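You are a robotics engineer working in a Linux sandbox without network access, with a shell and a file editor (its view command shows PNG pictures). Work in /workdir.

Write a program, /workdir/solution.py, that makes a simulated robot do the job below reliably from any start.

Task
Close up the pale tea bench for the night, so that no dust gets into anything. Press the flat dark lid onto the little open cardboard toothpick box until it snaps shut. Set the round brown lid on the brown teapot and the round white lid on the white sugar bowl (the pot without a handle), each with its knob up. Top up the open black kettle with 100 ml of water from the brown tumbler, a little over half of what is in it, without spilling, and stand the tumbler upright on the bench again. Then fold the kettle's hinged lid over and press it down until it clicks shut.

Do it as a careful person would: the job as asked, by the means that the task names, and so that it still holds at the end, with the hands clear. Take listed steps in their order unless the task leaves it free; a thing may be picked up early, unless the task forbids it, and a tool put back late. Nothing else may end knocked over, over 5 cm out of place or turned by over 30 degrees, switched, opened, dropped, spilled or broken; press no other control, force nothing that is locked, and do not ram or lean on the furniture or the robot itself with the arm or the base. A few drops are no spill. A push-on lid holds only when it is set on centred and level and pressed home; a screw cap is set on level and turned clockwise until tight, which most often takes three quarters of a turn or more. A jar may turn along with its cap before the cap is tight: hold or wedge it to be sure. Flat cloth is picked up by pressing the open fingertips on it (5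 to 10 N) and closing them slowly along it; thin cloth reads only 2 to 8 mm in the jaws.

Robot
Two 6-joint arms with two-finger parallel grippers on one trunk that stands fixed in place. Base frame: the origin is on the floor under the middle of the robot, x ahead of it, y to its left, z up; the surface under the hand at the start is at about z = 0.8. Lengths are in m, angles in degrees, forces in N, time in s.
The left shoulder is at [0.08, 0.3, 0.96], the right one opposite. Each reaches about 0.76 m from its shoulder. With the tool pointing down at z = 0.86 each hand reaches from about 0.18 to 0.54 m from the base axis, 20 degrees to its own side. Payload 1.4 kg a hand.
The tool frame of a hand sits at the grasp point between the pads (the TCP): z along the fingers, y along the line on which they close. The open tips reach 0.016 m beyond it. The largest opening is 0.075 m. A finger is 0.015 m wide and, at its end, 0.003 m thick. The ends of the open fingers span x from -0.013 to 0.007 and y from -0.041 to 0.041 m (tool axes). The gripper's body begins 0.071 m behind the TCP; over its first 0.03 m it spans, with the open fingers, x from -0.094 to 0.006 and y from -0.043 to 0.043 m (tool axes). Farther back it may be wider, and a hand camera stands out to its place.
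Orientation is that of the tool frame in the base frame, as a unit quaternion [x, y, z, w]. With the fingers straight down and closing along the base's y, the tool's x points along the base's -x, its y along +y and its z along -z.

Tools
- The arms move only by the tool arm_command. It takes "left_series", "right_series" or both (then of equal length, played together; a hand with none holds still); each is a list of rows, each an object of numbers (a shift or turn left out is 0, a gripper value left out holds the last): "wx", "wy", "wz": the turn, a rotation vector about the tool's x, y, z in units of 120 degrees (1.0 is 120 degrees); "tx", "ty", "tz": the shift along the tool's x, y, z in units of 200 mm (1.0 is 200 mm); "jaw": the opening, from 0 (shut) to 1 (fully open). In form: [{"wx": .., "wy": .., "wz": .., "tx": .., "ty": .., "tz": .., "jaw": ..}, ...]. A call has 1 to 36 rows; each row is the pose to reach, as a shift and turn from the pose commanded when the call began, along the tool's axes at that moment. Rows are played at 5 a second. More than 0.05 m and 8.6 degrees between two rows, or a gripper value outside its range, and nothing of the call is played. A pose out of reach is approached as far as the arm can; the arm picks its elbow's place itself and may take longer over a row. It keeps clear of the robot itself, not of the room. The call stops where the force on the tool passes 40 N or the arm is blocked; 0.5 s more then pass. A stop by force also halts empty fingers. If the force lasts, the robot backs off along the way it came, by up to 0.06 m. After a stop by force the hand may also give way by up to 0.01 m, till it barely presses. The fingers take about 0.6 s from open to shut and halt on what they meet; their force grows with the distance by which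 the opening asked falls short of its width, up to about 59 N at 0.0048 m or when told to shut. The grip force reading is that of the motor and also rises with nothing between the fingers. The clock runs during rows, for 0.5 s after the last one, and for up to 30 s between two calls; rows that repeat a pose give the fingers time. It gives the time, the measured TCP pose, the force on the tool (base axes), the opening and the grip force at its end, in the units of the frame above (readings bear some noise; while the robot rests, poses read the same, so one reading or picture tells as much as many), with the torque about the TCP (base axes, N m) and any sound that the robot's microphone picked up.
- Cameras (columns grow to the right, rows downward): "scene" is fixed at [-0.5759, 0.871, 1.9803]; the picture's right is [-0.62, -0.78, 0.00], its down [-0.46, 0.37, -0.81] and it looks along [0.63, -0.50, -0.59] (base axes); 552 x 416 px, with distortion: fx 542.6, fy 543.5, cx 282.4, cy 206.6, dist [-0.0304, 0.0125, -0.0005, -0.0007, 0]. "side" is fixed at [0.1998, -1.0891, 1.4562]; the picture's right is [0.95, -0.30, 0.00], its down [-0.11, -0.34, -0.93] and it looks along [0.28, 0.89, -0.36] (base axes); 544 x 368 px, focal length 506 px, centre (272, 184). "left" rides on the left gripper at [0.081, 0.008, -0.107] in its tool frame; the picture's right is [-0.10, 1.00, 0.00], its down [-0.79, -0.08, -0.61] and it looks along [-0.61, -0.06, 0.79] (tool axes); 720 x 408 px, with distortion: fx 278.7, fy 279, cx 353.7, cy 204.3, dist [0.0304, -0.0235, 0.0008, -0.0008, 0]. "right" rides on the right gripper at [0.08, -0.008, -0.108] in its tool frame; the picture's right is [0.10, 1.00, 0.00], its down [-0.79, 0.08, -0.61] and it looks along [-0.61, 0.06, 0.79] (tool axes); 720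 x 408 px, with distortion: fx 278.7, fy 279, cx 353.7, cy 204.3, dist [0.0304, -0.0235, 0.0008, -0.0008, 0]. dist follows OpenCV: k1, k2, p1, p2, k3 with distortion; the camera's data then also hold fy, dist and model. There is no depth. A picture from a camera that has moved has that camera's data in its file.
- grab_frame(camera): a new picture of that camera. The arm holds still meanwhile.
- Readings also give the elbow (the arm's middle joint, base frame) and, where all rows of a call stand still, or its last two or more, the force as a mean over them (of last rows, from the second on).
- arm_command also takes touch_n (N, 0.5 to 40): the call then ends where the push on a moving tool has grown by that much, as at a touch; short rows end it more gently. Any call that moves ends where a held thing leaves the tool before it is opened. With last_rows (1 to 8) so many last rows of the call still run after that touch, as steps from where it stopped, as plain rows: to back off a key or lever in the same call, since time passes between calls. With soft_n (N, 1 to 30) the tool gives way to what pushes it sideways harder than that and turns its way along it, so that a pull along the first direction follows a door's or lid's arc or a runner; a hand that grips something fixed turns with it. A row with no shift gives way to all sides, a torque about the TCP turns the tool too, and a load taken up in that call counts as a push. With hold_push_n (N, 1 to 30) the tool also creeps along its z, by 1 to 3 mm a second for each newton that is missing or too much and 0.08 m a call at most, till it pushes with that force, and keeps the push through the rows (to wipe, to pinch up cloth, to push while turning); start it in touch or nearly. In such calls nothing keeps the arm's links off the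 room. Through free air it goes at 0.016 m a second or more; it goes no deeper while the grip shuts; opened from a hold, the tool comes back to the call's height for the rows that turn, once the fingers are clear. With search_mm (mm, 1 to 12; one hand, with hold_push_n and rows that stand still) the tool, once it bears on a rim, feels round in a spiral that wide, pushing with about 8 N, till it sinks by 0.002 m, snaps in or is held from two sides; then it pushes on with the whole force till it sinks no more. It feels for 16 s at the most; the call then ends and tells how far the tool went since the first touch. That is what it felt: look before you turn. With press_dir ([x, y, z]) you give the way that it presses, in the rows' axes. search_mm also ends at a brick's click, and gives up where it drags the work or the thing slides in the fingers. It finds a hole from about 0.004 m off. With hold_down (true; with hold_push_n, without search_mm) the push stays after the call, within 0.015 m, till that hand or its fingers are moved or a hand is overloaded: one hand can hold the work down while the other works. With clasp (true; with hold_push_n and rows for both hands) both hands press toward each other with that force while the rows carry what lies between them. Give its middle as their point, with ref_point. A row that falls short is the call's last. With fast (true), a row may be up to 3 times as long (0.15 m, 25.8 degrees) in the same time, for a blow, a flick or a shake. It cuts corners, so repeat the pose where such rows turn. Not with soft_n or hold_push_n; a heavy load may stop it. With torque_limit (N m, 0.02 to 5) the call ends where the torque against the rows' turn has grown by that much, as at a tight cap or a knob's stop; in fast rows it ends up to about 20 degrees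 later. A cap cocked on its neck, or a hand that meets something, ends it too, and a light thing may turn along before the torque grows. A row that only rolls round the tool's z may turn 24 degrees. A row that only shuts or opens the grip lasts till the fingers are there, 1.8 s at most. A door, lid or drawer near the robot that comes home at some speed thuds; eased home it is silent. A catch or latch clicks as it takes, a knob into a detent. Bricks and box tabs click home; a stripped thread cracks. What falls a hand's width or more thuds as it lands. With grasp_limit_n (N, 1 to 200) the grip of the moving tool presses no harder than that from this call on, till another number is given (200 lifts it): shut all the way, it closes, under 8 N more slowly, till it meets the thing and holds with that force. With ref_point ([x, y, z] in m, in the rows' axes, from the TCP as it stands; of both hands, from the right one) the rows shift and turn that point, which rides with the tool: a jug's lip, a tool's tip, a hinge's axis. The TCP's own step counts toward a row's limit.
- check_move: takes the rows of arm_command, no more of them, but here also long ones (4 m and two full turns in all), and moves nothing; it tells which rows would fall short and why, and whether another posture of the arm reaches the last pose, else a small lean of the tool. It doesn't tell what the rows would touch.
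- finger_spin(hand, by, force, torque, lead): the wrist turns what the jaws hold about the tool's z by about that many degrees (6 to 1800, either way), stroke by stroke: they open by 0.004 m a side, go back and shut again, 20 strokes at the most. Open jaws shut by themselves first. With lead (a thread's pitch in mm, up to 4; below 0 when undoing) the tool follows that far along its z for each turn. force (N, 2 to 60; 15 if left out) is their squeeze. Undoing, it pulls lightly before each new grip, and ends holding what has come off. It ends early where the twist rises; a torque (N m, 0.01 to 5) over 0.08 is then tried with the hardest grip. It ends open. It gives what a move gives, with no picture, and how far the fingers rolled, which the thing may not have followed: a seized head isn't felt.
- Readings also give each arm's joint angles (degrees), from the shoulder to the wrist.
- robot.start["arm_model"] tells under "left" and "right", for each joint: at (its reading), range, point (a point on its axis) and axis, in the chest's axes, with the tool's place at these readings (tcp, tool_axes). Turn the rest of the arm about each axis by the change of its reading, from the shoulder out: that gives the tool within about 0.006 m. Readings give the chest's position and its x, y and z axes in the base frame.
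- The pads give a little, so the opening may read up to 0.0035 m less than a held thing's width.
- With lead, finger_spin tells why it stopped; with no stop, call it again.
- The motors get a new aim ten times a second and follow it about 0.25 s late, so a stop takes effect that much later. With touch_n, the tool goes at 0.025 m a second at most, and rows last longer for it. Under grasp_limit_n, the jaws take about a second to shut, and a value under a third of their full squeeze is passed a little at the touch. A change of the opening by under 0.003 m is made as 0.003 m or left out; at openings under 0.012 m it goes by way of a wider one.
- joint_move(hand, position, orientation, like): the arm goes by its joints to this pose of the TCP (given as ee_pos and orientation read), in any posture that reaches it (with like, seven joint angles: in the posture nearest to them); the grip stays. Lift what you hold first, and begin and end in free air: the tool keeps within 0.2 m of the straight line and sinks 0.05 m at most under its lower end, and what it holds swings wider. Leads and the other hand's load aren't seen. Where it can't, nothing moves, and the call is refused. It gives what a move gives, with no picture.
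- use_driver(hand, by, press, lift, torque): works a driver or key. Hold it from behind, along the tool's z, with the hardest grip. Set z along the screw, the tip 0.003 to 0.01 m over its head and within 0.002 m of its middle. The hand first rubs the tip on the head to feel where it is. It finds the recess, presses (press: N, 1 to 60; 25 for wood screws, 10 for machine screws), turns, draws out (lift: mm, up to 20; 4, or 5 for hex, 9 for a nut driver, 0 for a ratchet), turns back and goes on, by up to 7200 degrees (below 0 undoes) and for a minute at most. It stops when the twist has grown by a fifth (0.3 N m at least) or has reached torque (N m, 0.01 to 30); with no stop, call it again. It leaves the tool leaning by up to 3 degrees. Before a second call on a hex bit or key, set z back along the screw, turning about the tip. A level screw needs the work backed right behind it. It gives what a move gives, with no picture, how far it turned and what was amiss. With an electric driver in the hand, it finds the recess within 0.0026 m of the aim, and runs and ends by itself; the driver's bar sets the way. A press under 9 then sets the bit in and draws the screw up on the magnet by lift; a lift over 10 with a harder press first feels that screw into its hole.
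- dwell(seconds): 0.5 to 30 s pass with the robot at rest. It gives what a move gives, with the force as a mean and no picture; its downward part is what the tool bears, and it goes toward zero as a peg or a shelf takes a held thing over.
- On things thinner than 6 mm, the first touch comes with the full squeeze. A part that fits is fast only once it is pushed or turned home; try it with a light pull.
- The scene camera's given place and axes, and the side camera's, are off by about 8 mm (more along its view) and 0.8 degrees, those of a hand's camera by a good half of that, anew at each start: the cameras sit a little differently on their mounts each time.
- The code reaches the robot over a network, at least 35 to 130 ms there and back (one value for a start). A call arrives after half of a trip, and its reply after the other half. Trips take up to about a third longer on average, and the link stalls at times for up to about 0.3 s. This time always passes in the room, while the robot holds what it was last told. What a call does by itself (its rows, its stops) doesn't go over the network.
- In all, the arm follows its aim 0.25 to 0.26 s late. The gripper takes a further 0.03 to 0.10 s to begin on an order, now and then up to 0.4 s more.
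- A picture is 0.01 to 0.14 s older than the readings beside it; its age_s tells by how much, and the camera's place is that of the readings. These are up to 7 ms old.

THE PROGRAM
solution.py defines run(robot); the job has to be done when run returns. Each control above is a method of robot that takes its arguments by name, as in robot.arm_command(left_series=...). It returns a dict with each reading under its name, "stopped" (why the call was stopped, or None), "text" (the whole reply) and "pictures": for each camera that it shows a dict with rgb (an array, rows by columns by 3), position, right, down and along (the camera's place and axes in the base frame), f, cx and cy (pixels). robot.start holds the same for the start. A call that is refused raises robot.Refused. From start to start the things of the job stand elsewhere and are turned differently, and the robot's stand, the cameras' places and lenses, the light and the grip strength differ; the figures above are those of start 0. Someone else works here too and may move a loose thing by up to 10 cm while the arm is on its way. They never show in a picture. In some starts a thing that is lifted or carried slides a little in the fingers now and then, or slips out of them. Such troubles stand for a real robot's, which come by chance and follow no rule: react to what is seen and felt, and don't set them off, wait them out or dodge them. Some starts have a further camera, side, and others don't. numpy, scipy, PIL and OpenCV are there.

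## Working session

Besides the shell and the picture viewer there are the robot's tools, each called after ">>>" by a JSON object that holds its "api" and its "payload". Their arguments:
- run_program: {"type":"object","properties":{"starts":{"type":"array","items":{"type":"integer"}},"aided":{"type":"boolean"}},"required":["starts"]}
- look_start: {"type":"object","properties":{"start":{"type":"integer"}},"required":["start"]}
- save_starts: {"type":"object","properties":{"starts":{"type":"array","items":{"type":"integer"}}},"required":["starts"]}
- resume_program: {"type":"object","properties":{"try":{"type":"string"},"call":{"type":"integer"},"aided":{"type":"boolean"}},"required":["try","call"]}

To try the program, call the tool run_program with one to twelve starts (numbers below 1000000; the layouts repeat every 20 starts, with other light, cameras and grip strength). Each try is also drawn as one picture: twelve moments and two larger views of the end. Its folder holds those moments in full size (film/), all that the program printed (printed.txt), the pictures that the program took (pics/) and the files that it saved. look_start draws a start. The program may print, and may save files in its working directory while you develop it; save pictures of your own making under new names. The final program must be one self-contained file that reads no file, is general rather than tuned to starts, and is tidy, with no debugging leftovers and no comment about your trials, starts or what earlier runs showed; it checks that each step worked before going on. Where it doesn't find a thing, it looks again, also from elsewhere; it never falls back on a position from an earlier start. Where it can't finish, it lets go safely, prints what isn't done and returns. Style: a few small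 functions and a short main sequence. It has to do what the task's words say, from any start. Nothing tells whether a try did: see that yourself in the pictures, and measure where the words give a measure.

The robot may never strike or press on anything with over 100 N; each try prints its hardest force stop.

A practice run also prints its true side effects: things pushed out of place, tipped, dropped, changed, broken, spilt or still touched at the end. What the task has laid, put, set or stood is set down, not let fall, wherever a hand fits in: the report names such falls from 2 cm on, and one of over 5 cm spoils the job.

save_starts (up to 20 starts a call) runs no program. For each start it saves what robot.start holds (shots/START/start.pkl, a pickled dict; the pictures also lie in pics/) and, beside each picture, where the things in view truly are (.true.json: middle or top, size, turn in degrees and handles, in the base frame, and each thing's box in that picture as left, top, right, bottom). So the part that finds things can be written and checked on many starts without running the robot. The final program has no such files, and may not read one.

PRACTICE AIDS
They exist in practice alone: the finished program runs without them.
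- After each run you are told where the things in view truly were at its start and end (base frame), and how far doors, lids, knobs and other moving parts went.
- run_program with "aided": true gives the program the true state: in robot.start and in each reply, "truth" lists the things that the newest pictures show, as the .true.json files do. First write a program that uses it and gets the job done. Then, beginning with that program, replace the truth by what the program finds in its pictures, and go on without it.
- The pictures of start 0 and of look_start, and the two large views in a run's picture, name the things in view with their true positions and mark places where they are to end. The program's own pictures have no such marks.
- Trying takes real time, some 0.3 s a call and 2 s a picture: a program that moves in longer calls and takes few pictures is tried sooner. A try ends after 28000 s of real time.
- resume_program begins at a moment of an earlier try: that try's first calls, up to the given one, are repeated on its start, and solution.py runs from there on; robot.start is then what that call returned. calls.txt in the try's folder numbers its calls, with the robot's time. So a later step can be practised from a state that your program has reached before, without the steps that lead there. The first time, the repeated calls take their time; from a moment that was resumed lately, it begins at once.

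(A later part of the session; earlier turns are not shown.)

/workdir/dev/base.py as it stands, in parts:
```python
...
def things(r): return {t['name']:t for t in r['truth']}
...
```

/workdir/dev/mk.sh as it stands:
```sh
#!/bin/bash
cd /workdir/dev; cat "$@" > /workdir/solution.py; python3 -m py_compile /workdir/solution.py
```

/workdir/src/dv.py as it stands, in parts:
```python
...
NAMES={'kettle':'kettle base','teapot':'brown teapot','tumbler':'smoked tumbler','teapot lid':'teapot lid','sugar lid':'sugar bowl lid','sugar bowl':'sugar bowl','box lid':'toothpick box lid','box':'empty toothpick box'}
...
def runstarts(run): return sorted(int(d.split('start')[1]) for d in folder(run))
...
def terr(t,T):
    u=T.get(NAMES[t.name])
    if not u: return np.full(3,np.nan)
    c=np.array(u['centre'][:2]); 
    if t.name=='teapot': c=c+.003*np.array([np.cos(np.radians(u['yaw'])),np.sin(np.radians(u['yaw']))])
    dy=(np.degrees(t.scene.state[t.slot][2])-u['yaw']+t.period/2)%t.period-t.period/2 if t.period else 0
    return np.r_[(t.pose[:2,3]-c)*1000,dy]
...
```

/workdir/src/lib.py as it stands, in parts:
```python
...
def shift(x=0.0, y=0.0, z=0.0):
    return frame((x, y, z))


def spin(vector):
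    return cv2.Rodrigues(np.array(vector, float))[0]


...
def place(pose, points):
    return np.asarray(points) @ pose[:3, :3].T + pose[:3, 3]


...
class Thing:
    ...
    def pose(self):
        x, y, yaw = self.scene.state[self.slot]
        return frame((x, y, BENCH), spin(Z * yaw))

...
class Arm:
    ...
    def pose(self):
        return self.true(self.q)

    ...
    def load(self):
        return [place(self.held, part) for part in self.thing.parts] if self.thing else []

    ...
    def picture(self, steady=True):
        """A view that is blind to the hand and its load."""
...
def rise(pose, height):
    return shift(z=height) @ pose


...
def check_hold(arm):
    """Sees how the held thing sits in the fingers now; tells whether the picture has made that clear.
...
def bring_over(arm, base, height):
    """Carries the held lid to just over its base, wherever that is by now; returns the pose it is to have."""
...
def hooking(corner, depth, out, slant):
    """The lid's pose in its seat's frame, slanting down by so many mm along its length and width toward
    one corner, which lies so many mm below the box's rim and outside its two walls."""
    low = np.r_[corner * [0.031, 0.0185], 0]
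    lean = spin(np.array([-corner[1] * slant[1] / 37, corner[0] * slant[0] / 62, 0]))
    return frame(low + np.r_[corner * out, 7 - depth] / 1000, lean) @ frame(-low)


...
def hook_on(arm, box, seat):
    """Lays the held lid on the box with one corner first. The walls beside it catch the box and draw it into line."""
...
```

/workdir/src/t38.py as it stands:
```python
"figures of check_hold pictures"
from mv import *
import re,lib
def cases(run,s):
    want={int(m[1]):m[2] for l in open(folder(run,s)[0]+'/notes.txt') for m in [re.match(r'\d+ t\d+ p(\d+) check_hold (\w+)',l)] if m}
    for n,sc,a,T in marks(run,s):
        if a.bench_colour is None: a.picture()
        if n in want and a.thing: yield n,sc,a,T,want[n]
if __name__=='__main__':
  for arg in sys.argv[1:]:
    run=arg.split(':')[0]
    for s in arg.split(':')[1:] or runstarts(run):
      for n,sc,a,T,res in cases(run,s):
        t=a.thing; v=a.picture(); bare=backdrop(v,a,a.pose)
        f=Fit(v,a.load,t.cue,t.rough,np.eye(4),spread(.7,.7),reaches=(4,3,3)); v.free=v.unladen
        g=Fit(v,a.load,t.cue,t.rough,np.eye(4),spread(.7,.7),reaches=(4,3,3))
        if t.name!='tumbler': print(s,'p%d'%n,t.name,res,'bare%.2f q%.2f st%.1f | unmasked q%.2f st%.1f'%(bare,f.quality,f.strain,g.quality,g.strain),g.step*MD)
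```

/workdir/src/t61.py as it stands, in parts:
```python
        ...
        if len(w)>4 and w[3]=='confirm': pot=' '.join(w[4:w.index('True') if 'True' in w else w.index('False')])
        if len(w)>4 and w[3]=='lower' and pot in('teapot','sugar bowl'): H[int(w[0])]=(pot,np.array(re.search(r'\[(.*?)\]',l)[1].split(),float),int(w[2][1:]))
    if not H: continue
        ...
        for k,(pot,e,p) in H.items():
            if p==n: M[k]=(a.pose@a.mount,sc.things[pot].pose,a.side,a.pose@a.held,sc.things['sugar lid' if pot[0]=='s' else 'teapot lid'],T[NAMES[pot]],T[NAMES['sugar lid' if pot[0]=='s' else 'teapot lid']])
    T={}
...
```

```bash
cd /workdir/src; export OMP_NUM_THREADS=1; cat > t62.py <<'EOF'
"round lids at the outlook picture: true minus estimated (lid - pot), before and after check_hold; absolute errors too"
from t38 import *
rows=[]
for run in sys.argv[1:]:
  for s in runstarts(run):
    seen=set()
    try:
      for n,sc,a,T,res in cases(run,s):
        t=a.thing
        if t.name not in('sugar lid','teapot lid') or t.name in seen: continue
        pot=sc.things['sugar bowl' if t.name[0]=='s' else 'teapot']
        if norm((a.pose[:2,3]-pot.pose[:2,3]))>.12: continue
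        seen.add(t.name); l=T[NAMES[t.name]]; R=spin(-Z*np.arctan2(*(a.reading@a.mount)[1::-1,2]))
        mid=lambda: place(a.pose@a.held,Z*(.018 if t.name[0]=='s' else .016))
        pe=-np.r_[terr(pot,T)[:2],0]; e0=(l['centre']-mid())*1000; ok=check_hold(a); e1=(l['centre']-mid())*1000
        rows.append(np.r_[t.name[0]=='s',a.side=='left',R@pe,R@e0,R@e1,R@(e0-pe),R@(e1-pe)])
    except Exception as e: print(run,s,repr(e))
A=np.array(rows); np.save('/tmp/t62_%s.npy'%sys.argv[1],A)
EOF
(python3 t62.py 32 36 37 & python3 t62.py 43 47; wait); python3 - <<'EOF'
import numpy as np
np.set_printoptions(precision=1,suppress=True,linewidth=200)
A=np.vstack([np.load('/tmp/t62_32.npy'),np.load('/tmp/t62_43.npy')])
for k in (0,1):
  for side in (0,1):
    B=A[(A[:,0]==k)&(A[:,1]==side)][:,2:]
    if len(B):
        print('sugar' if k else 'tea','left' if side else 'right',len(B))
        for name,C in zip(('pot','lid before','lid after','rel before','rel after'),np.split(B,5,1)): print('  %-11s'%name,C.mean(0),C.std(0))
EOF
```

```text
tea right 36
  pot         [0.5 0.2 0. ] [2.1 0.9 0. ]
  lid before  [ 0.6  0.2 -0.2] [2.4 1.4 0.8]
  lid after   [ 0.6  0.1 -0.1] [2.3 1.2 0.7]
  rel before  [ 0.1 -0.  -0.2] [0.9 1.1 0.8]
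  rel after   [ 0.1 -0.  -0.1] [0.9 0.7 0.7]
sugar right 29
  pot         [-0.3  0.4  0. ] [1.3 1.3 0. ]
  lid before  [-1.   0.4  0.1] [2.1 0.9 0.8]
  lid after   [-1.1 -0.3  0. ] [2.  0.9 0.7]
  rel before  [-0.7 -0.   0.1] [1.3 1.3 0.8]
  rel after   [-0.8 -0.8  0. ] [1.2 0.9 0.7]
sugar left 7
  pot         [0.4 0.1 0. ] [1.4 1.  0. ]
  lid before  [-0.5  0.5  0.8] [0.8 1.4 0.7]
  lid after   [-1.1  0.3  0.8] [1.1 1.  0.9]
  rel before  [-0.9  0.4  0.8] [1.  1.8 0.7]
  rel after   [-1.6  0.2  0.8] [0.7 1.4 0.9]
```

```bash
cd /workdir/src; export OMP_NUM_THREADS=1; cat > x17.py <<'EOF'
def rel():
    l,b=TRUTH['toothpick box lid'],TRUTH['empty toothpick box']; return spin(-Z*np.radians(b['yaw']))@(np.array(l['centre'])-b['centre'])*1000-[0,0,7]
def experiment(robot,sc,arm):
    global HOOK
    box=sc.things['box']; arm.picture(); old=list(HOOK)
    T={'old':old,
       'deep':old[:5]+[(5.5,(-3.5,2),(7,9)),(6,(-5.5,-2.5),(2,6)),(6.5,(-7.5,-5),(0,0))],
       'split':old[:5]+[(5,(-3.5,2),(7,9)),(5.5,(-4.5,1),(4.5,7.5)),(5.5,(-5.5,-2.5),(2,6)),(6,(-7.5,-5),(0,0))]}
    line=arm.line
    for v in ORDER:
        HOOK=T[v]; seat=bring_over(arm,box,.013); zs=[]; b=np.array(TRUTH['empty toothpick box']['centre'])
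        def spy(*a,**k): line(*a,**k); zs.append(rel()[2]-((hooking(np.array([1,1]),*HOOK[len(zs)])@shift(z=.004))[2,3]*1000-4))
        arm.line=spy; h=hook_on(arm,box,seat); arm.line=line
        print(v,'h %.1f'%(h*1000),rel(),'dz',np.array(zs[3:]).round(),'moved',(TRUTH['empty toothpick box']['centre']-b)*1000)
        arm.line(rise(arm.pose,.02),.3)
        if TRUTH['empty toothpick box']['centre'][2]>.815: return print('hanging')
EOF
python3 mkx.py 47 44 15 x17.py "ORDER='deep split old deep split deep'.split()"
```

```text
(no output)
```

>>> {"api": "resume_program", "payload": {"try": "047_start44", "call": 57, "aided": true}}

```text
start 44: the program ran to its end; ended at 110 s after 18 calls; force stops 0; side effects: pick box/cap is still touched; picture: runs/051_start44/film.png
truly, at the start (base frame, m): empty toothpick box middle [0.449, 0.226, 0.81], turned -134.0 degrees; teapot lid middle [0.353, -0.185, 0.816], turned 88.0 degrees; brown teapot middle [0.526, -0.181, 0.847], turned 11.0 degrees; sugar bowl lid middle [0.39, -0.014, 0.818], turned -153.0 degrees; sugar bowl middle [0.53, 0.03, 0.832], turned 90.0 degrees; smoked tumbler middle [0.53, 0.38, 0.865], turned 90.0 degrees; kettle middle [0.59, 0.187, 0.914], turned -90.0 degrees; tea bench top [0.53, -0.05, 0.8], turned 90.0 degrees; kettle lid middle [0.591, 0.165, 1.072], turned to 82.0 degrees (shut 0.0, open 82.0); toothpick box lid middle [0.38, 0.28, 0.804], turned 90.0 degrees; white guest towel middle [0.424, 0.44, 0.812], its own corners [[0.478, 0.378, 0.803], [0.481, 0.383, 0.809], [0.503, 0.397, 0.807], [0.479, 0.376, 0.819]], 29% lying open; blue teacup middle [0.45, -0.45, 0.836], turned -140.0 degrees; kettle switch middle [0.493, 0.163, 0.838], turned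 to 0.0 degrees (shut 0.0, open 14.0); kettle base middle [0.59, 0.218, 0.811], turned -90.0 degrees; tea tray middle [0.49, -0.54, 0.825], turned 90.0 degrees; teaspoon middle [0.56, -0.55, 0.816], turned 95.0 degrees
truly, at the end (base frame, m): empty toothpick box middle [0.446, 0.22, 0.82], turned -137.0 degrees; teapot lid middle [0.353, -0.185, 0.816], turned 88.0 degrees; brown teapot middle [0.526, -0.181, 0.847], turned 11.0 degrees; sugar bowl lid middle [0.39, -0.014, 0.818], turned -153.0 degrees; sugar bowl middle [0.53, 0.03, 0.832], turned 90.0 degrees; smoked tumbler middle [0.53, 0.38, 0.865], turned 90.0 degrees; kettle middle [0.59, 0.187, 0.914], turned -90.0 degrees; tea bench top [0.53, -0.05, 0.8], turned 90.0 degrees; kettle lid middle [0.591, 0.165, 1.072], turned to 82.0 degrees (shut 0.0, open 82.0); toothpick box lid middle [0.448, 0.216, 0.839], turned 46.0 degrees; kettle switch middle [0.493, 0.163, 0.838], turned to 0.0 degrees (shut 0.0, open 14.0); kettle base middle [0.59, 0.218, 0.811], turned -90.0 degrees; white guest towel middle [0.424, 0.44, 0.812], its own corners [[0.478, 0.378, 0.803], [0.481, 0.383, 0.809], [0.503, 0.397, 0.807], [0.479, 0.376, 0.819]], 29% lying open; blue teacup middle [0.45, -0.45, 0.836], turned -140.0 degrees; kettle base cord middle [0.786, 0.344, 0.827]; tea tray middle [0.49, -0.54, 0.825], turned 90.0 degrees
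truly, parts that move: kettle lid turns from 0 (shut) to 82 (open) degrees: 82 at the start, 82 to 82 on the way, 82 at the end; kettle switch turns from 0 (shut) to 14 (open) degrees: 0 at the start, 0 to 0 on the way, 0 at the end; towel warmer switch turns from -7 (shut) to 7 (open) degrees: -7 at the start, -7 to -7 on the way, -7 at the end
deep h 5.1 [0.  1.4 7. ] dz [ 1.  2. -0.  5.  6.] moved [ 2. -8.  0.]
hanging
```

```bash
cd /workdir; for r in runs/0{1,2,3}*; do h=$(grep -A1 "^HOOK" $r/solution.py | tr -d '\n ' | cut -c1-260); [ -n "$h" ] && echo "${r:5:3} $h"; done | sort -u -k1,1 | uniq -f1; grep -n "HOOK\|hook" src/x*.py | cut -c1-260
```

```text
025 HOOK=[(-20,20),(-12,13),(-5,8),(1,5.5),(7,5),(8,1),(8,-2.5),(8,-2.5),(7.5,-2.5,0),(7.5,-2.5,0)]
026 HOOK=[(-20,23,23),(-12,15,15),(-6,9,9),(-2,5,5.5),(1.5,1.5,2.2),(4,-1.2,-0.3),(5,-3,-1.8),(6.5,-3,-1.8,0),(6.5,-3,-1.8,0)]
028 HOOK=[(-20,(26,20),(7,9)),(-12,(18,15),(7,9)),(-6,(12,11),(7,9)),(-1.5,(7,7.5),(7,9)),(2.5,(1.5,4.5),(7,9)),(4,(-3.5,2),(7,9)),(4,(-5.5,-1.5),(2,6)),(5.5,(-7.5,-3),(0,0))]
031 HOOK=[(-20,(26,20),(7,9)),(-12,(18,15),(7,9)),(-6,(12,11),(7,9)),(-1.5,(7,7.5),(7,9)),(2.5,(1.5,4.5),(7,9)),(4,(-3.5,2),(7,9)),(4,(-5.5,-2.5),(2,6)),(5.5,(-7.5,-5),(0,0))]
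src/x17.py:4:    global HOOK
src/x17.py:5:    box=sc.things['box']; arm.picture(); old=list(HOOK)
src/x17.py:11:        HOOK=T[v]; seat=bring_over(arm,box,.013); zs=[]; b=np.array(TRUTH['empty toothpick box']['centre'])
src/x17.py:12:        def spy(*a,**k): line(*a,**k); zs.append(rel()[2]-((hooking(np.array([1,1]),*HOOK[len(zs)])@shift(z=.004))[2,3]*1000-4))
src/x17.py:13:        arm.line=spy; h=hook_on(arm,box,seat); arm.line=line
src/x7.py:21:        tools=[seat@hooking(c,*stop)@inv(arm.held) for stop in HOOK]
src/x9.py:6:        if strain(a,[seat@shift(.02,0,.08)@inv(held)]+[seat@hooking(c,*stop)@inv(held) for stop in HOOK])<9: out.append((seat,held,c))
src/x9.py:15:            for i,stop in enumerate(HOOK):
src/x9.py:16:                t=seat@hooking(c,*stop)@inv(held); a.line(t,.3,rest=rest)
```

```bash
cd /workdir/src; cat > t63.py <<'EOF'
"true relative pose (box frame) in any run, incl. resumed: t63.py run start from to"
from dv import *
run,s,i,j=sys.argv[1:5]; T={}; n=0; b0=None
for name,kw,q in load(run,s)[1:]:
    if name=='mark': continue
    n+=1
    for t in q.get('truth',[]) or []: T[t['name']]=t
    if name=='arm_command' and int(i)<=n<=int(j):
        l,b=T[NAMES['box lid']],T[NAMES['box']]; R=spin(-Z*np.radians(b['yaw'])); b0=b0 or b
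        print(n,R@(np.array(l['centre'])-b['centre'])*1000,(l['yaw']-b['yaw']+90)%180-90,l['tilt'],'box',R@(np.array(b['centre'])-b0['centre'])*1000,b['yaw'],b['tilt'])
print(l)
EOF
python3 t63.py 51 44 1 30; python3 t63.py 37 24 54 62;  python3 t63.py 37 24 70 78; python3 t63.py 37 24 86 95; python3 t63.py 43 36 72 81
```

```text
5 [ 33.8 -10.5  94. ] 1.0 0 box [0. 0. 0.] -134.0 0
10 [-25.1 -18.7  45. ] 0.0 15 box [0. 0. 0.] -134.0 0
11 [-21.5 -16.6  37. ] 0.0 15 box [0. 0. 0.] -134.0 0
12 [-13.7 -14.6  30. ] 0.0 15 box [0. 0. 0.] -134.0 0
13 [-7.9 -9.1 24. ] 0.0 15 box [0. 0. 0.] -134.0 0
14 [-2.9 -5.6 21. ] 0.0 15 box [0. 0. 0.] -134.0 0
15 [ 0.5 -5.  16. ] -1.0 15 box [2.1 0.6 0. ] -133.0 0
16 [-1.4  0.  17. ] 1.0 10 box [2.9 4.2 0. ] -134.0 0
17 [ 0.   1.4 14. ] 2.0 1 box [4.2 7.1 0. ] -135.0 2
18 [ 0.6  3.6 19. ] 3.0 0 box [ 7.   3.1 10. ] -137.0 11
{'name': 'toothpick box lid', 'centre': [0.448, 0.216, 0.839], 'size': [0.062, 0.037, 0.008], 'yaw': 46.0, 'tilt': 0, 'foot_top_z': [0.835, 0.843]}
54 [-25.8 -22.2  42. ] -1.0 15 box [0. 0. 0.] -134.0 0
55 [-20.1 -16.6  35. ] 0.0 15 box [0. 0. 0.] -134.0 0
56 [-13.6 -11.8  29. ] 0.0 15 box [0. 0. 0.] -134.0 0
57 [-7.2 -9.8 24. ] 0.0 15 box [0. 0. 0.] -134.0 0
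58 [-2.9 -5.6 21. ] 0.0 15 box [0. 0. 0.] -134.0 0
59 [-0.2 -4.2 17. ] -2.0 15 box [ 2.8 -0.1  0. ] -132.0 0
60 [ 0.7  0.7 18. ] 0.0 10 box [4.3 2.8 0. ] -134.0 0
61 [ 0.   1.4 14. ] 2.0 1 box [4.2 4.2 0. ] -135.0 1
62 [ 2.1  0.7 26. ] 2.0 0 box [4.9 3.5 0. ] -135.0 0
{'name': 'toothpick box lid', 'centre': [0.447, 0.218, 0.836], 'size': [0.062, 0.037, 0.008], 'yaw': 47.0, 'tilt': 0, 'foot_top_z': [0.832, 0.841]}
70 [-24.7 -23.3  41. ] -1.0 15 box [0. 0. 0.] -135.0 0
71 [-19.8 -17.   35. ] -1.0 16 box [0. 0. 0.] -135.0 0
72 [-12. -12.  29.] -1.0 16 box [0. 0. 0.] -135.0 0
73 [-7.1 -8.5 24. ] -1.0 15 box [0. 0. 0.] -135.0 0
74 [-2.8 -5.7 19. ] -1.0 15 box [0. 0. 0.] -135.0 0
75 [-0.1 -4.2 17. ] -2.0 15 box [4.3 1.3 0. ] -134.0 0
76 [ 0.7 -0.7 17. ] 0.0 10 box [5.7 2.8 0. ] -135.0 0
77 [-0.   2.8 14. ] 1.0 1 box [5.6 4.3 0. ] -136.0 1
78 [ 1.4  1.4 27. ] 0.0 0 box [6.4 3.5 0. ] -135.0 0
{'name': 'toothpick box lid', 'centre': [0.446, 0.211, 0.837], 'size': [0.062, 0.037, 0.008], 'yaw': 45.0, 'tilt': 0, 'foot_top_z': [0.833, 0.841]}
86 [-24.7 -21.9  42. ] -1.0 15 box [0. 0. 0.] -135.0 0
87 [-20.5 -17.7  35. ] -1.0 16 box [0. 0. 0.] -135.0 0
88 [-10.6 -12.   29. ] -1.0 16 box [0. 0. 0.] -135.0 0
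89 [-9.2 -9.2 25. ] 0.0 15 box [0. 0. 0.] -135.0 0
90 [-0.7 -6.4 20. ] -1.0 15 box [0. 0. 0.] -135.0 0
91 [-0.1 -4.2 19. ] -2.0 15 box [2.1 0.7 0. ] -134.0 0
92 [-0.7 -0.7 14. ] 0.0 10 box [7.1 2.8 0. ] -135.0 0
93 [0. 0. 9.] 0.0 0 box [7.8 4.9 0. ] -135.0 0
94 [ 0.7 -0.7  7. ] 0.0 0 box [7.8 4.9 0. ] -135.0 0
95 [0. 0. 6.] 0.0 0 box [7.8 4.9 0. ] -135.0 0
{'name': 'toothpick box lid', 'centre': [0.444, 0.204, 0.816], 'size': [0.062, 0.037, 0.008], 'yaw': 45.0, 'tilt': 0, 'foot_top_z': [0.812, 0.82]}
72 [ 23.6 -20.4  41. ] 1.0 15 box [0. 0. 0.] -89.0 0
73 [ 20.7 -17.4  36. ] 1.0 15 box [0. 0. 0.] -89.0 0
74 [ 12.8 -13.2  29. ] 1.0 15 box [0. 0. 0.] -89.0 0
75 [ 7.8 -9.1 23. ] 1.0 15 box [0. 0. 0.] -89.0 0
76 [ 2.9 -6.1 21. ] 1.0 15 box [0. 0. 0.] -89.0 0
77 [-0. -4. 18.] 2.0 15 box [-3.  0.  0.] -90.0 0
78 [ 0.  0. 17.] 0.0 10 box [-4.9  3.1  0. ] -89.0 0
79 [ 0.  1. 12.] 0.0 1 box [-5.9  5.1  0. ] -89.0 0
80 [-1.  1. 12.] 0.0 1 box [-6.9  3.1 15. ] -89.0 2
{'name': 'toothpick box lid', 'centre': [0.445, 0.221, 0.837], 'size': [0.062, 0.037, 0.008], 'yaw': 91.0, 'tilt': 1, 'foot_top_z': [0.833, 0.842]}
```

```bash
cd /workdir; cat src/x9.py; for r in runs/02[5-9]* runs/030*; do echo == $r; cut -c1-200 $r/printed.txt | head -40; done 2>/dev/null | head -150
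```

```text
def cases(a):
    rng=np.random.default_rng(1); out=[]
    while len(out)<8:
        seat=shift(rng.uniform(.33,.43),rng.uniform(0.03,.15),.88)@turn(Z,rng.uniform(-70,40)); held=inv(shift(z=.003)@pointing(0,15)@shift(z=-.016)); c=grid([-1,1],[-1,1])[len(out)%4]
        if strain(a,[seat@shift(.02,0,.08)@inv(held)]+[seat@hooking(c,*stop)@inv(held) for stop in HOOK])<9: out.append((seat,held,c))
    return out
def _run(robot):
    scene=Scene(); arms=[Arm(robot,scene,s) for s in('left','right')]; a=arms[0]; R=[]
    for b in arms: b.line(shift(-0.02,0,0.06)@b.pose); b.line(b.home)
    for k,(seat,held,c) in enumerate(cases(a)):
        for v,(ff,rest) in enumerate([((0,.3),1),((0,.3),3),((.8,.3),1),((.8,.3),3),((1.1,.3),2)]):
            FF[:]=ff
            a.play(a.timed([a.q,a.solve(seat@shift(.02,0,.08)@inv(held))],1))
            for i,stop in enumerate(HOOK):
                t=seat@hooking(c,*stop)@inv(held); a.line(t,.3,rest=rest)
                low=np.r_[c*[.031,.0185],0]
                e=(place(inv(seat)@a.pose@held,low)-place(inv(seat)@t@held,low))*1000
                R.append((k,v,i,*(e*[*c,1]),norm(gap(a.pose,t)[3:])*57.3))
            pickle.dump(np.array(R),open('R.pkl','wb'))
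== runs/025_start4
== runs/025_start5
Traceback (most recent call last):
  File "solution.py", line 1268, in run
    try: _run(ROBOT)
         ~~~~^^^^^^^
  File "solution.py", line 1278, in _run
    survey(scene, scene.things.values(), least=3)
    ~~~~~~^^^^^^^^^^^^^^^^^^^^^^^^^^^^^^^^^^^^^^^
  File "solution.py", line 1241, in g
    try: r=f(*a,**k)
           ~^^^^^^^^
  File "solution.py", line 717, in survey
    raise Trouble("can't find the " + " or the ".join(missing))
<run_path>.Trouble: can't find the box
== runs/026_start2
== runs/026_start5
== runs/026_start7
== runs/027_start7
== runs/028_start16
Traceback (most recent call last):
  File "solution.py", line 1280, in run
    try: _run(ROBOT)
         ~~~~^^^^^^^
  File "solution.py", line 1291, in _run
    a.line(seat@shift(.02,0,.08)@inv(held))
    ~~~~~~^^^^^^^^^^^^^^^^^^^^^^^^^^^^^^^^^
  File "solution.py", line 617, in line
    self.follow([nudge(start, step * share) for share in shares], pace, rest)
    ~~~~~~~~~~~^^^^^^^^^^^^^^^^^^^^^^^^^^^^^^^^^^^^^^^^^^^^^^^^^^^^^^^^^^^^^^
  File "solution.py", line 610, in follow
    raise Trouble(f"a pose is out of the {self.side} arm's reach")
<run_path>.Trouble: a pose is out of the left arm's reach
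== runs/028_start7
Traceback (most recent call last):
  File "solution.py", line 1280, in run
    try: _run(ROBOT)
         ~~~~^^^^^^^
  File "solution.py", line 1291, in _run
    a.line(seat@shift(.02,0,.08)@inv(held))
    ~~~~~~^^^^^^^^^^^^^^^^^^^^^^^^^^^^^^^^^
  File "solution.py", line 617, in line
    self.follow([nudge(start, step * share) for share in shares], pace, rest)
    ~~~~~~~~~~~^^^^^^^^^^^^^^^^^^^^^^^^^^^^^^^^^^^^^^^^^^^^^^^^^^^^^^^^^^^^^^
  File "solution.py", line 610, in follow
    raise Trouble(f"a pose is out of the {self.side} arm's reach")
<run_path>.Trouble: a pose is out of the left arm's reach
== runs/029_start12
== runs/029_start3
== runs/030_start4
== runs/030_start5
== runs/030_start7
```

```bash
cd /workdir; ls src; wc -l src/*.py; cat src/mk.sh; cat src/ed.py
```

```text
J.pkl
K.pkl
Q.pkl
S.pkl
V.pkl
_restore.py
a_geo.py
b_view.py
c_scene.py
d_arm.py
dv.py
e_job.py
e_pour.py
ed.py
lib.py
mk.sh
mkr.py
mkx.py
mv.py
rel.py
t0.py
t1.py
t10.py
t11.py
t12.py
t13.py
t14.py
t15.py
t16.py
t17.py
t18.py
t19.py
t2.py
t20.py
t21.py
t22.py
t23.py
t24.py
t25.py
t26.py
t27.py
t28.py
t29.py
t3.py
t30.py
t31.py
t32.py
t33.py
t34.py
t35.py
t36.py
t37.py
t38.py
t39.py
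t4.py
t40.py
t41.py
t42.py
t43.py
t44.py
t45.py
t46.py
t47.py
t48.py
t49.py
t5.py
t50.py
t51.py
t52.py
t53.py
t54.py
t55.py
t56.py
t57.py
t58.py
t59.py
t6.py
t60.py
t61.py
t62.py
t63.py
t7.py
t8.py
t9.py
tap.py
tr.py
x1.py
x10.py
x11.py
x12.py
x13.py
x14.py
x15.py
x16.py
x17.py
x2.py
x3.py
x4.py
x5.py
x6.py
x7.py
x8.py
x9.py
    35 src/_restore.py
   155 src/a_geo.py
   165 src/b_view.py
   181 src/c_scene.py
   249 src/d_arm.py
    53 src/dv.py
   334 src/e_job.py
   238 src/e_pour.py
     7 src/ed.py
  1322 src/lib.py
    11 src/mkr.py
    40 src/mkx.py
    30 src/mv.py
     8 src/rel.py
    13 src/t0.py
     8 src/t1.py
     7 src/t10.py
     8 src/t11.py
    13 src/t12.py
    16 src/t13.py
    12 src/t14.py
    14 src/t15.py
    26 src/t16.py
    22 src/t17.py
    16 src/t18.py
     9 src/t19.py
    22 src/t2.py
     9 src/t20.py
    23 src/t21.py
    17 src/t22.py
    23 src/t23.py
    43 src/t24.py
    18 src/t25.py
    14 src/t26.py
    14 src/t27.py
    22 src/t28.py
    27 src/t29.py
    19 src/t3.py
    50 src/t30.py
    16 src/t31.py
     6 src/t32.py
    12 src/t33.py
    20 src/t34.py
    16 src/t35.py
    22 src/t36.py
    20 src/t37.py
    17 src/t38.py
    12 src/t39.py
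    28 src/t4.py
    14 src/t40.py
    16 src/t41.py
    14 src/t42.py
    10 src/t43.py
    20 src/t44.py
     8 src/t45.py
    25 src/t46.py
    20 src/t47.py
    17 src/t48.py
    19 src/t49.py
    27 src/t5.py
    19 src/t50.py
    16 src/t51.py
    14 src/t52.py
     6 src/t53.py
     4 src/t54.py
    16 src/t55.py
    20 src/t56.py
    21 src/t57.py
    19 src/t58.py
     8 src/t59.py
    17 src/t6.py
    11 src/t60.py
    34 src/t61.py
    18 src/t62.py
    11 src/t63.py
    17 src/t7.py
    12 src/t8.py
    16 src/t9.py
    52 src/tap.py
    12 src/tr.py
    11 src/x1.py
    18 src/x10.py
    19 src/x11.py
    10 src/x12.py
    16 src/x13.py
     5 src/x14.py
    16 src/x15.py
    19 src/x16.py
    16 src/x17.py
    23 src/x2.py
    30 src/x3.py
    30 src/x4.py
    40 src/x5.py
    17 src/x6.py
    31 src/x7.py
    21 src/x8.py
    20 src/x9.py
  4337 total
#!/bin/bash
cd /workdir/src; cat a_geo.py b_view.py c_scene.py d_arm.py $(ls e_*.py 2>/dev/null) > lib.py; cat lib.py "$@" > /workdir/solution.py; python3 -m py_compile /workdir/solution.py
def sub(p,*pairs):
    p='/workdir/src/'+p; s=open(p).read()
    for a,b in zip(pairs[::2],pairs[1::2]):
        assert s.count(a)==1,(p,a,s.count(a)); s=s.replace(a,b)
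    open(p,'w').write(s)
def between(p,a,b,new):
    p='/workdir/src/'+p; s=open(p).read(); assert s.count(a)==1,(a,s.count(a)); i=s.index(a); j=s.index(b,i+1) if b else len(s); open(p,'w').write(s[:i]+new+s[j:])
```

```bash
cd /workdir/src; cat e_job.py
```

```text
# ---------------------------------------------------------------- finding, picking up and setting down

VIEWPOINTS = [(40, 0.24, 0.24, 20), (25, 0.27, 0.32, 25), (22, 0.28, 0.26, 52), (5, 0.22, 0.22, 15), (55, 0.27, 0.2, 10),
              (-10, 0.25, 0.25, 15), (45, 0.3, 0.3, 45), (20, 0.28, 0.2, 0), (5, 0.32, 0.3, 45)]


def rise(pose, height):
    return shift(z=height) @ pose


def survey(scene, wanted, least=0):
    """Looks over the bench with both hands, from ever new viewpoints, until the wanted things are found."""
    for count, (heading, radius, height, lean) in enumerate(VIEWPOINTS):
        if count >= least and all(thing.sure for thing in wanted):
            break
        for arm in scene.arms:
            with suppress(Trouble):
                arm.go(arm.around(-heading * np.sign(arm.pivots[0, 1]), radius, BENCH + height, lean))
                scene.look(arm)
                if heading > 30:
                    arm.park()
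    for arm in scene.arms:
        arm.park()
    missing = [thing.name for thing in wanted if not thing.sure]
    if missing:
        raise Trouble("can't find the " + " or the ".join(missing))


def strain(arm, poses, but=(), width=None, least=0.002):
    """How awkward it is for the arm to go through these poses; infinite if it can't."""
    postures = []
    for pose in poses:
        postures.append(arm.solve(pose, postures[-1]) if postures else arm.posture(pose))
        if postures[-1] is None:
            return np.inf
    postures = np.array(postures)
    room = arm.clearance(postures, but, width, landing=True)
    margin = np.degrees(np.minimum(postures - arm.limits[:, 0], arm.limits[:, 1] - postures).min(0))
    cramp = (np.maximum(0, 1 - margin / [20, 20, 52, 10, 30, 15]) ** 2) @ [6, 6, 30, 6, 6, 6]
    twist = norm((postures[0] - arm.limits.mean(1))[4:] * [1, 0.5]) ** 2
    return cramp + twist + 8 * max(0, 1 - room / 0.025) ** 2 if room > least else np.inf


def cheapest(plans):
    return min(plans, key=lambda plan: plan[0])


def best_plan(plans):
    cost, plan = cheapest(plans)
    if cost == np.inf:
        raise Trouble("no way is within reach and clear of the other things")
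    return plan


def confirm(arm, thing, leeway=0.015):
    """Looks at a thing; tells whether it is still where it was thought to be."""
    before = thing.pose
    return arm.scene.look(arm, thing) and norm(gap(before, thing.pose) * [1, 1, 1, 0.05, 0.05, 0.05]) < leeway


def grasp(arm, thing, grip, width, squeeze, backs):
    """Closes the fingers at a pose in the thing's frame, and looks again from these distances on the way."""
    arm.set_jaws(min(JAW, width + 0.024))
    start = thing.pose @ grip @ shift(z=-backs[0])
    arm.go(start)
    for back, leeway in zip(backs, (0.015, 0.006)):
        arm.settle(thing.pose @ grip @ shift(z=-back), 3, tries=3)
        if not confirm(arm, thing, leeway):
            arm.line(start)
            raise Trouble(f"the {thing.name} isn't where it was")
    close_on(arm, thing, grip, width, squeeze)


def close_on(arm, thing, grip, width, squeeze):
    arm.line(thing.pose @ grip, 0.5, rest=1)
    arm.settle(thing.pose @ grip, 1.2, 2)
    arm.set_jaws(0, grasp_limit_n=squeeze)
    if abs(arm.width - width) > 0.004:
        let_go(arm)
        raise Trouble(f"the fingers missed the {thing.name}")


def lift(arm, thing, weight):
    """Takes up what the fingers have closed on."""
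    pose = arm.pose
    arm.thing, arm.held = thing, inv(pose) @ thing.pose
    thing.stands = thing.loose = False
    arm.bear(Z * weight)
    arm.line(rise(pose, 0.03), 0.5)


def backdrop(view, arm, pose):
    """Blinds the view to the floor and the things that lie behind the held one; returns how much of its outline is left."""
    view.pose = pose @ arm.mount
    behind = [part for thing in arm.scene.standing() for part in thing.solids()] + [place(arm.scene.things["kettle"].pose, DROP)]
    view.free = view.unladen * (1 - view.paint(behind, 3))
    view.pose = arm.mount
    return view.share(arm.load, view.free) / (0.01 + view.share(arm.load, view.unladen))


def check_grip(arm):
    if arm.width < 0.006:
        raise Trouble(f"the {arm.thing.name} has slipped out")


def check_hold(arm):
    """Sees how the held thing sits in the fingers now; tells whether the picture has made that clear.
    The thing is taken to have slid, or even turned, only if that fits the picture much better."""
    def merit(fit):
        """A flat lid's top has to fit as well, since its edge can pass for the outline."""
        tops = [arm.load[0][thing.parts[0][:, 2] > 0]] if thing.period else []
        qualities = [Fit(view, [top], thing.cue, thing.rough, fit.pose, spread(0.2, 0.2), reaches=(3,)).quality for top in tops]
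        return np.mean([fit.quality] + qualities) - 0.02 * fit.strain

    check_grip(arm)
    view, thing = arm.picture(), arm.thing
    bare = backdrop(view, arm, arm.pose)
    fits = [(0, Fit(view, arm.load, thing.cue, thing.rough, np.eye(4), spread(0.7, 0.7), reaches=(4, 3, 3)))]
    for doubt, degrees, pitches in ((0.06, 1, [0]), (0.2, 8, [0, -0.2, 0.2])) if bare > 0.6 else ():
        prior = np.diag(np.r_[0.004, 0.001, 0.004, np.radians([1.5, degrees, 1.5])] ** 2)
        fits += [(doubt, Fit(view, arm.load, thing.cue, thing.rough, np.eye(4), prior, np.r_[x, 0, z, 0, pitch, 0], (10, 8, 6, 4, 3, 3)))
                 for x, z, pitch in grid([0, -0.006, 0.006], [0, -0.006, 0.006], pitches)]
    fit = max(fits, key=lambda entry: merit(entry[1]) - entry[0])[1]
    clear = bare > 0.45 and fit.good(0.7 if thing.period else 0.54, 0.2)
    if clear:
        arm.held = fit.pose @ arm.held
    return clear


def inspect(arm):
    """Holds the load up before bare bench to see how it sits."""
    view = arm.picture()
    poses = [arm.around(heading, radius, BENCH + height, lean)
             for heading, radius, height, lean in grid(np.arange(-45, 46, 15), [0.22, 0.3], [0.07, 0.14, 0.2], [0, -15, 15])]
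    poses.sort(key=lambda pose: norm(gap(arm.pose, pose)[:3]) - 3 * backdrop(view, arm, pose))
    for pose in islice((pose for pose in poses if strain(arm, [pose]) < 4), 0, 9, 3):
        arm.go(pose)
        if check_hold(arm):
            return
    raise Trouble(f"can't see how the {arm.thing.name} sits in the fingers")


def lower(arm, pose):
    """Sets the held thing gently down on a pose from above; returns how far above it has come to rest.
    It never steps back up, since the joints' friction throws the hand about at each reversal."""
    goal = pose @ inv(arm.held)
    above = lambda: arm.pose[2, 3] - goal[2, 3]
    for height in (0.036, 0.027, 0.02, 0.015):
        arm.line(rise(goal, min(height, above())), 0.6, rest=1)
    firm = min(arm.slack, 0) - 0.008
    for _ in range(10):
        aside = above() > 0.0035 and norm(gap(arm.pose, goal)[:2]) > 0.0015
        if above() < -0.003 or arm.slack < firm and not aside:
            break
        arm.line(rise(goal, above() - (0 if aside else 0.005)), 0.4)
    return above()


def let_go(arm, back=0.06):
    arm.relax()
    arm.set_jaws(min(JAW, max(arm.width, 0.02) + 0.02))
    arm.thing = None
    arm.line(arm.pose @ shift(z=-back), 0.6)


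def put_back(arm):
    """Stands the held thing where it came from, or on the nearest free spot."""
    thing = arm.thing
    spots = sorted(grid(*[np.linspace(-0.08, 0.08, 9)] * 2), key=norm)
    poses = (shift(*spot) @ thing.pose for spot in spots)
    fixed = [arm.scene.things["kettle"]]
    pose = next((pose for k, pose in enumerate(poses) if strain(arm, [pose @ inv(arm.held)], [] if k else fixed) < np.inf), thing.pose)
    arm.go(rise(pose @ inv(arm.held), 0.05), 0.6)
    check_hold(arm)
    lower(arm, pose)
    thing.put(pose)
    thing.stands = thing.loose = True
    let_go(arm, 0.08)
    arm.scene.look(arm, thing)


def press(arm, sound, newtons):
    """Presses straight down, harder and harder, until the sound is heard."""
    for _ in range(0, newtons, 3):
        if sound not in arm.scene.heard:
            arm.bear(-3 * Z)
    arm.relax()
    return sound in arm.scene.heard


# ---------------------------------------------------------------- the loose lids

def lid_grips(lid):
    """Ways to hold a lid, as (penalty, the tool's pose in the lid's frame, width)."""
    if lid.period:
        return [((lean / 20) ** 2 + 20 * width,
                 shift(z=0.002 + 0.004 * np.sin(np.radians(lean))) @ pointing(yaw, lean) @ shift(-0.001, 0, -0.016), width)
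                for yaw, width in ((0, 0.037), (90, 0.062)) for lean in (15, 28, 40)]
    knob = lid.parts[-1]
    widest = knob[knob[:, 0] == knob[:, 0].max()].mean(0)
    return [((lean / 30) ** 2, shift(z=widest[2]) @ pointing(0, lean) @ shift(z=-0.008), 2 * widest[0] - 0.001)
            for lean in (0, 15, 30, 40, 46, 51, 55)]


def hovering(tool, base, spot=(0.04, 0, 0.1)):
    """The pose near the seating one in which the base's mouth lies at this spot in the tool frame."""
    return tool @ frame(place(inv(tool) @ base.pose, Z * base.parts[-1][:, 2].max()) - spot)


def outlooks(arm, tool, base):
    """Poses near the seating one from which the camera sees both the base and the held lid, the best first."""
    def hidden(pose):
        arm.scene.aim(view, arm, pose, base)
        shown = view.share(base.solids(), view.free) / 2 + view.share(base.detail.solids(), view.free)
        return 4 * norm(gap(tool, pose)[:3]) - shown - min(0.8, backdrop(view, arm, pose))

    view = arm.picture()
    poses = [hovering(tool, base, spot) for spot in grid([0.02, 0.03, 0.04, 0.05], np.linspace(-0.09, 0.09, 7), [0.095])]
    return sorted((pose for pose in poses if strain(arm, [pose], least=0.01) < np.inf), key=hidden) + [hovering(tool, base)]


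def seatings(arm, lid, base, height, grip, width, least=0.002):
    """The turns in which a lid so held can go on its base, as (cost, its pose in the base's frame)."""
    seats = [shift(z=height) @ turn(Z, angle) for angle in range(0, 360, lid.period or 15)]
    tools = [base.pose @ seat @ grip for seat in seats]
    return [(strain(arm, [tool, hovering(tool, base)], [lid, base], width + 0.015, least), seat) for tool, seat in zip(tools, seats)]


def plan_lid(scene, lid, base, height):
    plans = []
    for arm in scene.arms:
        for penalty, grip, width in lid_grips(lid):
            grips = [turn(Z, angle) @ grip for angle in range(0, 360, lid.period or 15)]
            cost, grip = cheapest((strain(arm, [lid.pose @ grip, lid.pose @ grip @ shift(z=-0.06)], [lid],
                                          min(JAW, width + 0.024)), grip) for grip in grips)
            if cost < np.inf:
                cost += penalty + cheapest(seatings(arm, lid, base, height, grip, width))[0]
            plans.append((cost, (arm, grip, width)))
    return best_plan(plans)


def fetch_lid(scene, lid, base, height, squeeze):
    arm, grip, width = plan_lid(scene, lid, base, height)
    grasp(arm, lid, grip, width, squeeze, (0.06, 0.022))
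    lift(arm, lid, 0.5)
    return arm


def bring_over(arm, base, height):
    """Carries the held lid to just over its base, wherever that is by now; returns the pose it is to have."""
    planned, checked, tried = base.pose, False, []
    for _ in range(6):
        least = 0.002 if norm(gap(planned, base.pose)[:3]) < 0.015 else 0.012
        seat = best_plan(seatings(arm, arm.thing, base, height, inv(arm.held), arm.width, least))
        goals, before = outlooks(arm, base.pose @ seat @ inv(arm.held), base), base.pose
        goal = min(goals, key=lambda goal: sum(norm(gap(goal, other)[:3]) < 0.04 for other in tried))
        arm.go(goal)
        arm.settle(goal, 3, tries=3)
        if not confirm(arm, base):
            if norm(gap(before, base.pose)) < 0.01:
                tried.append(goal)
                base.sure &= len(tried) < 2
                survey(arm.scene, [base])
            checked = False
        elif check_hold(arm) or checked:
            return base.pose @ seat
        else:
            inspect(arm)
            checked = True
    raise Trouble(f"can't get a clear look at the {base.name}")


def cover(base, lid, height):
    base.reshape(base.parts + [part + Z * height for part in lid.parts])


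def hooking(corner, depth, out, slant):
    """The lid's pose in its seat's frame, slanting down by so many mm along its length and width toward
    one corner, which lies so many mm below the box's rim and outside its two walls."""
    low = np.r_[corner * [0.031, 0.0185], 0]
    lean = spin(np.array([-corner[1] * slant[1] / 37, corner[0] * slant[0] / 62, 0]))
    return frame(low + np.r_[corner * out, 7 - depth] / 1000, lean) @ frame(-low)


HOOK = [(-20, (26, 20), (7, 9)), (-12, (18, 15), (7, 9)), (-6, (12, 11), (7, 9)), (-1.5, (7, 7.5), (7, 9)), (2.5, (1.5, 4.5), (7, 9)),
        (4, (-3.5, 2), (7, 9)), (4, (-5.5, -2.5), (2, 6)), (5.5, (-7.5, -5), (0, 0))]


def hook_on(arm, box, seat):
    """Lays the held lid on the box with one corner first. The walls beside it catch the box and draw it into line."""
    way = lambda corner: [seat @ hooking(corner, *stop) @ inv(arm.held) for stop in HOOK]
    for tool in best_plan((strain(arm, way(corner)[1::2], [box]), way(corner)) for corner in grid([-1, 1], [-1, 1])):
        arm.line(tool, 0.3, rest=1)
    box.put(arm.pose @ arm.held)
    return (arm.pose @ arm.held)[2, 3] - seat[2, 3]


def shut_box(scene, lid, box):
    """The lid is pressed only once it has dropped over the box's rim. If it doesn't snap, it is laid on anew;
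    but a box that is wedged in it and rises with it is set down and pressed again."""
    arm = fetch_lid(scene, lid, box, 0.013, 25)
    for attempt in range(6):
        dropped = hook_on(arm, box, bring_over(arm, box, 0.013)) < 0.005 + 0.0003 * attempt
        laid = arm.pose
        for newtons in (18, 24, 30):
            if dropped and press(arm, "snap", newtons):
                let_go(arm)
                return cover(box, lid, 0.013)
            arm.line(rise(laid, 0.02), 0.3)
            if scene.look(arm, box):
                break
            arm.line(laid, 0.3)
            dropped = True
        else:
            let_go(arm)
            lid.sure, lid.loose = False, True
            break
    raise Trouble("the box's lid doesn't snap on")


def set_lid(scene, lid, pot):
    height = {"teapot": 0.087, "sugar bowl": 0.058}[pot.name]
    arm = fetch_lid(scene, lid, pot, height, 30)
    for attempt in range(4):
        pose = bring_over(arm, pot, height)
        if -0.005 < lower(arm, pose) < 0.002 + 0.0005 * attempt:
            let_go(arm)
            cover(pot, lid, height)
            scene.look(arm)
            return
        arm.line(rise(arm.pose, 0.03))
    raise Trouble(f"the lid doesn't sit on the {pot.name}")
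```

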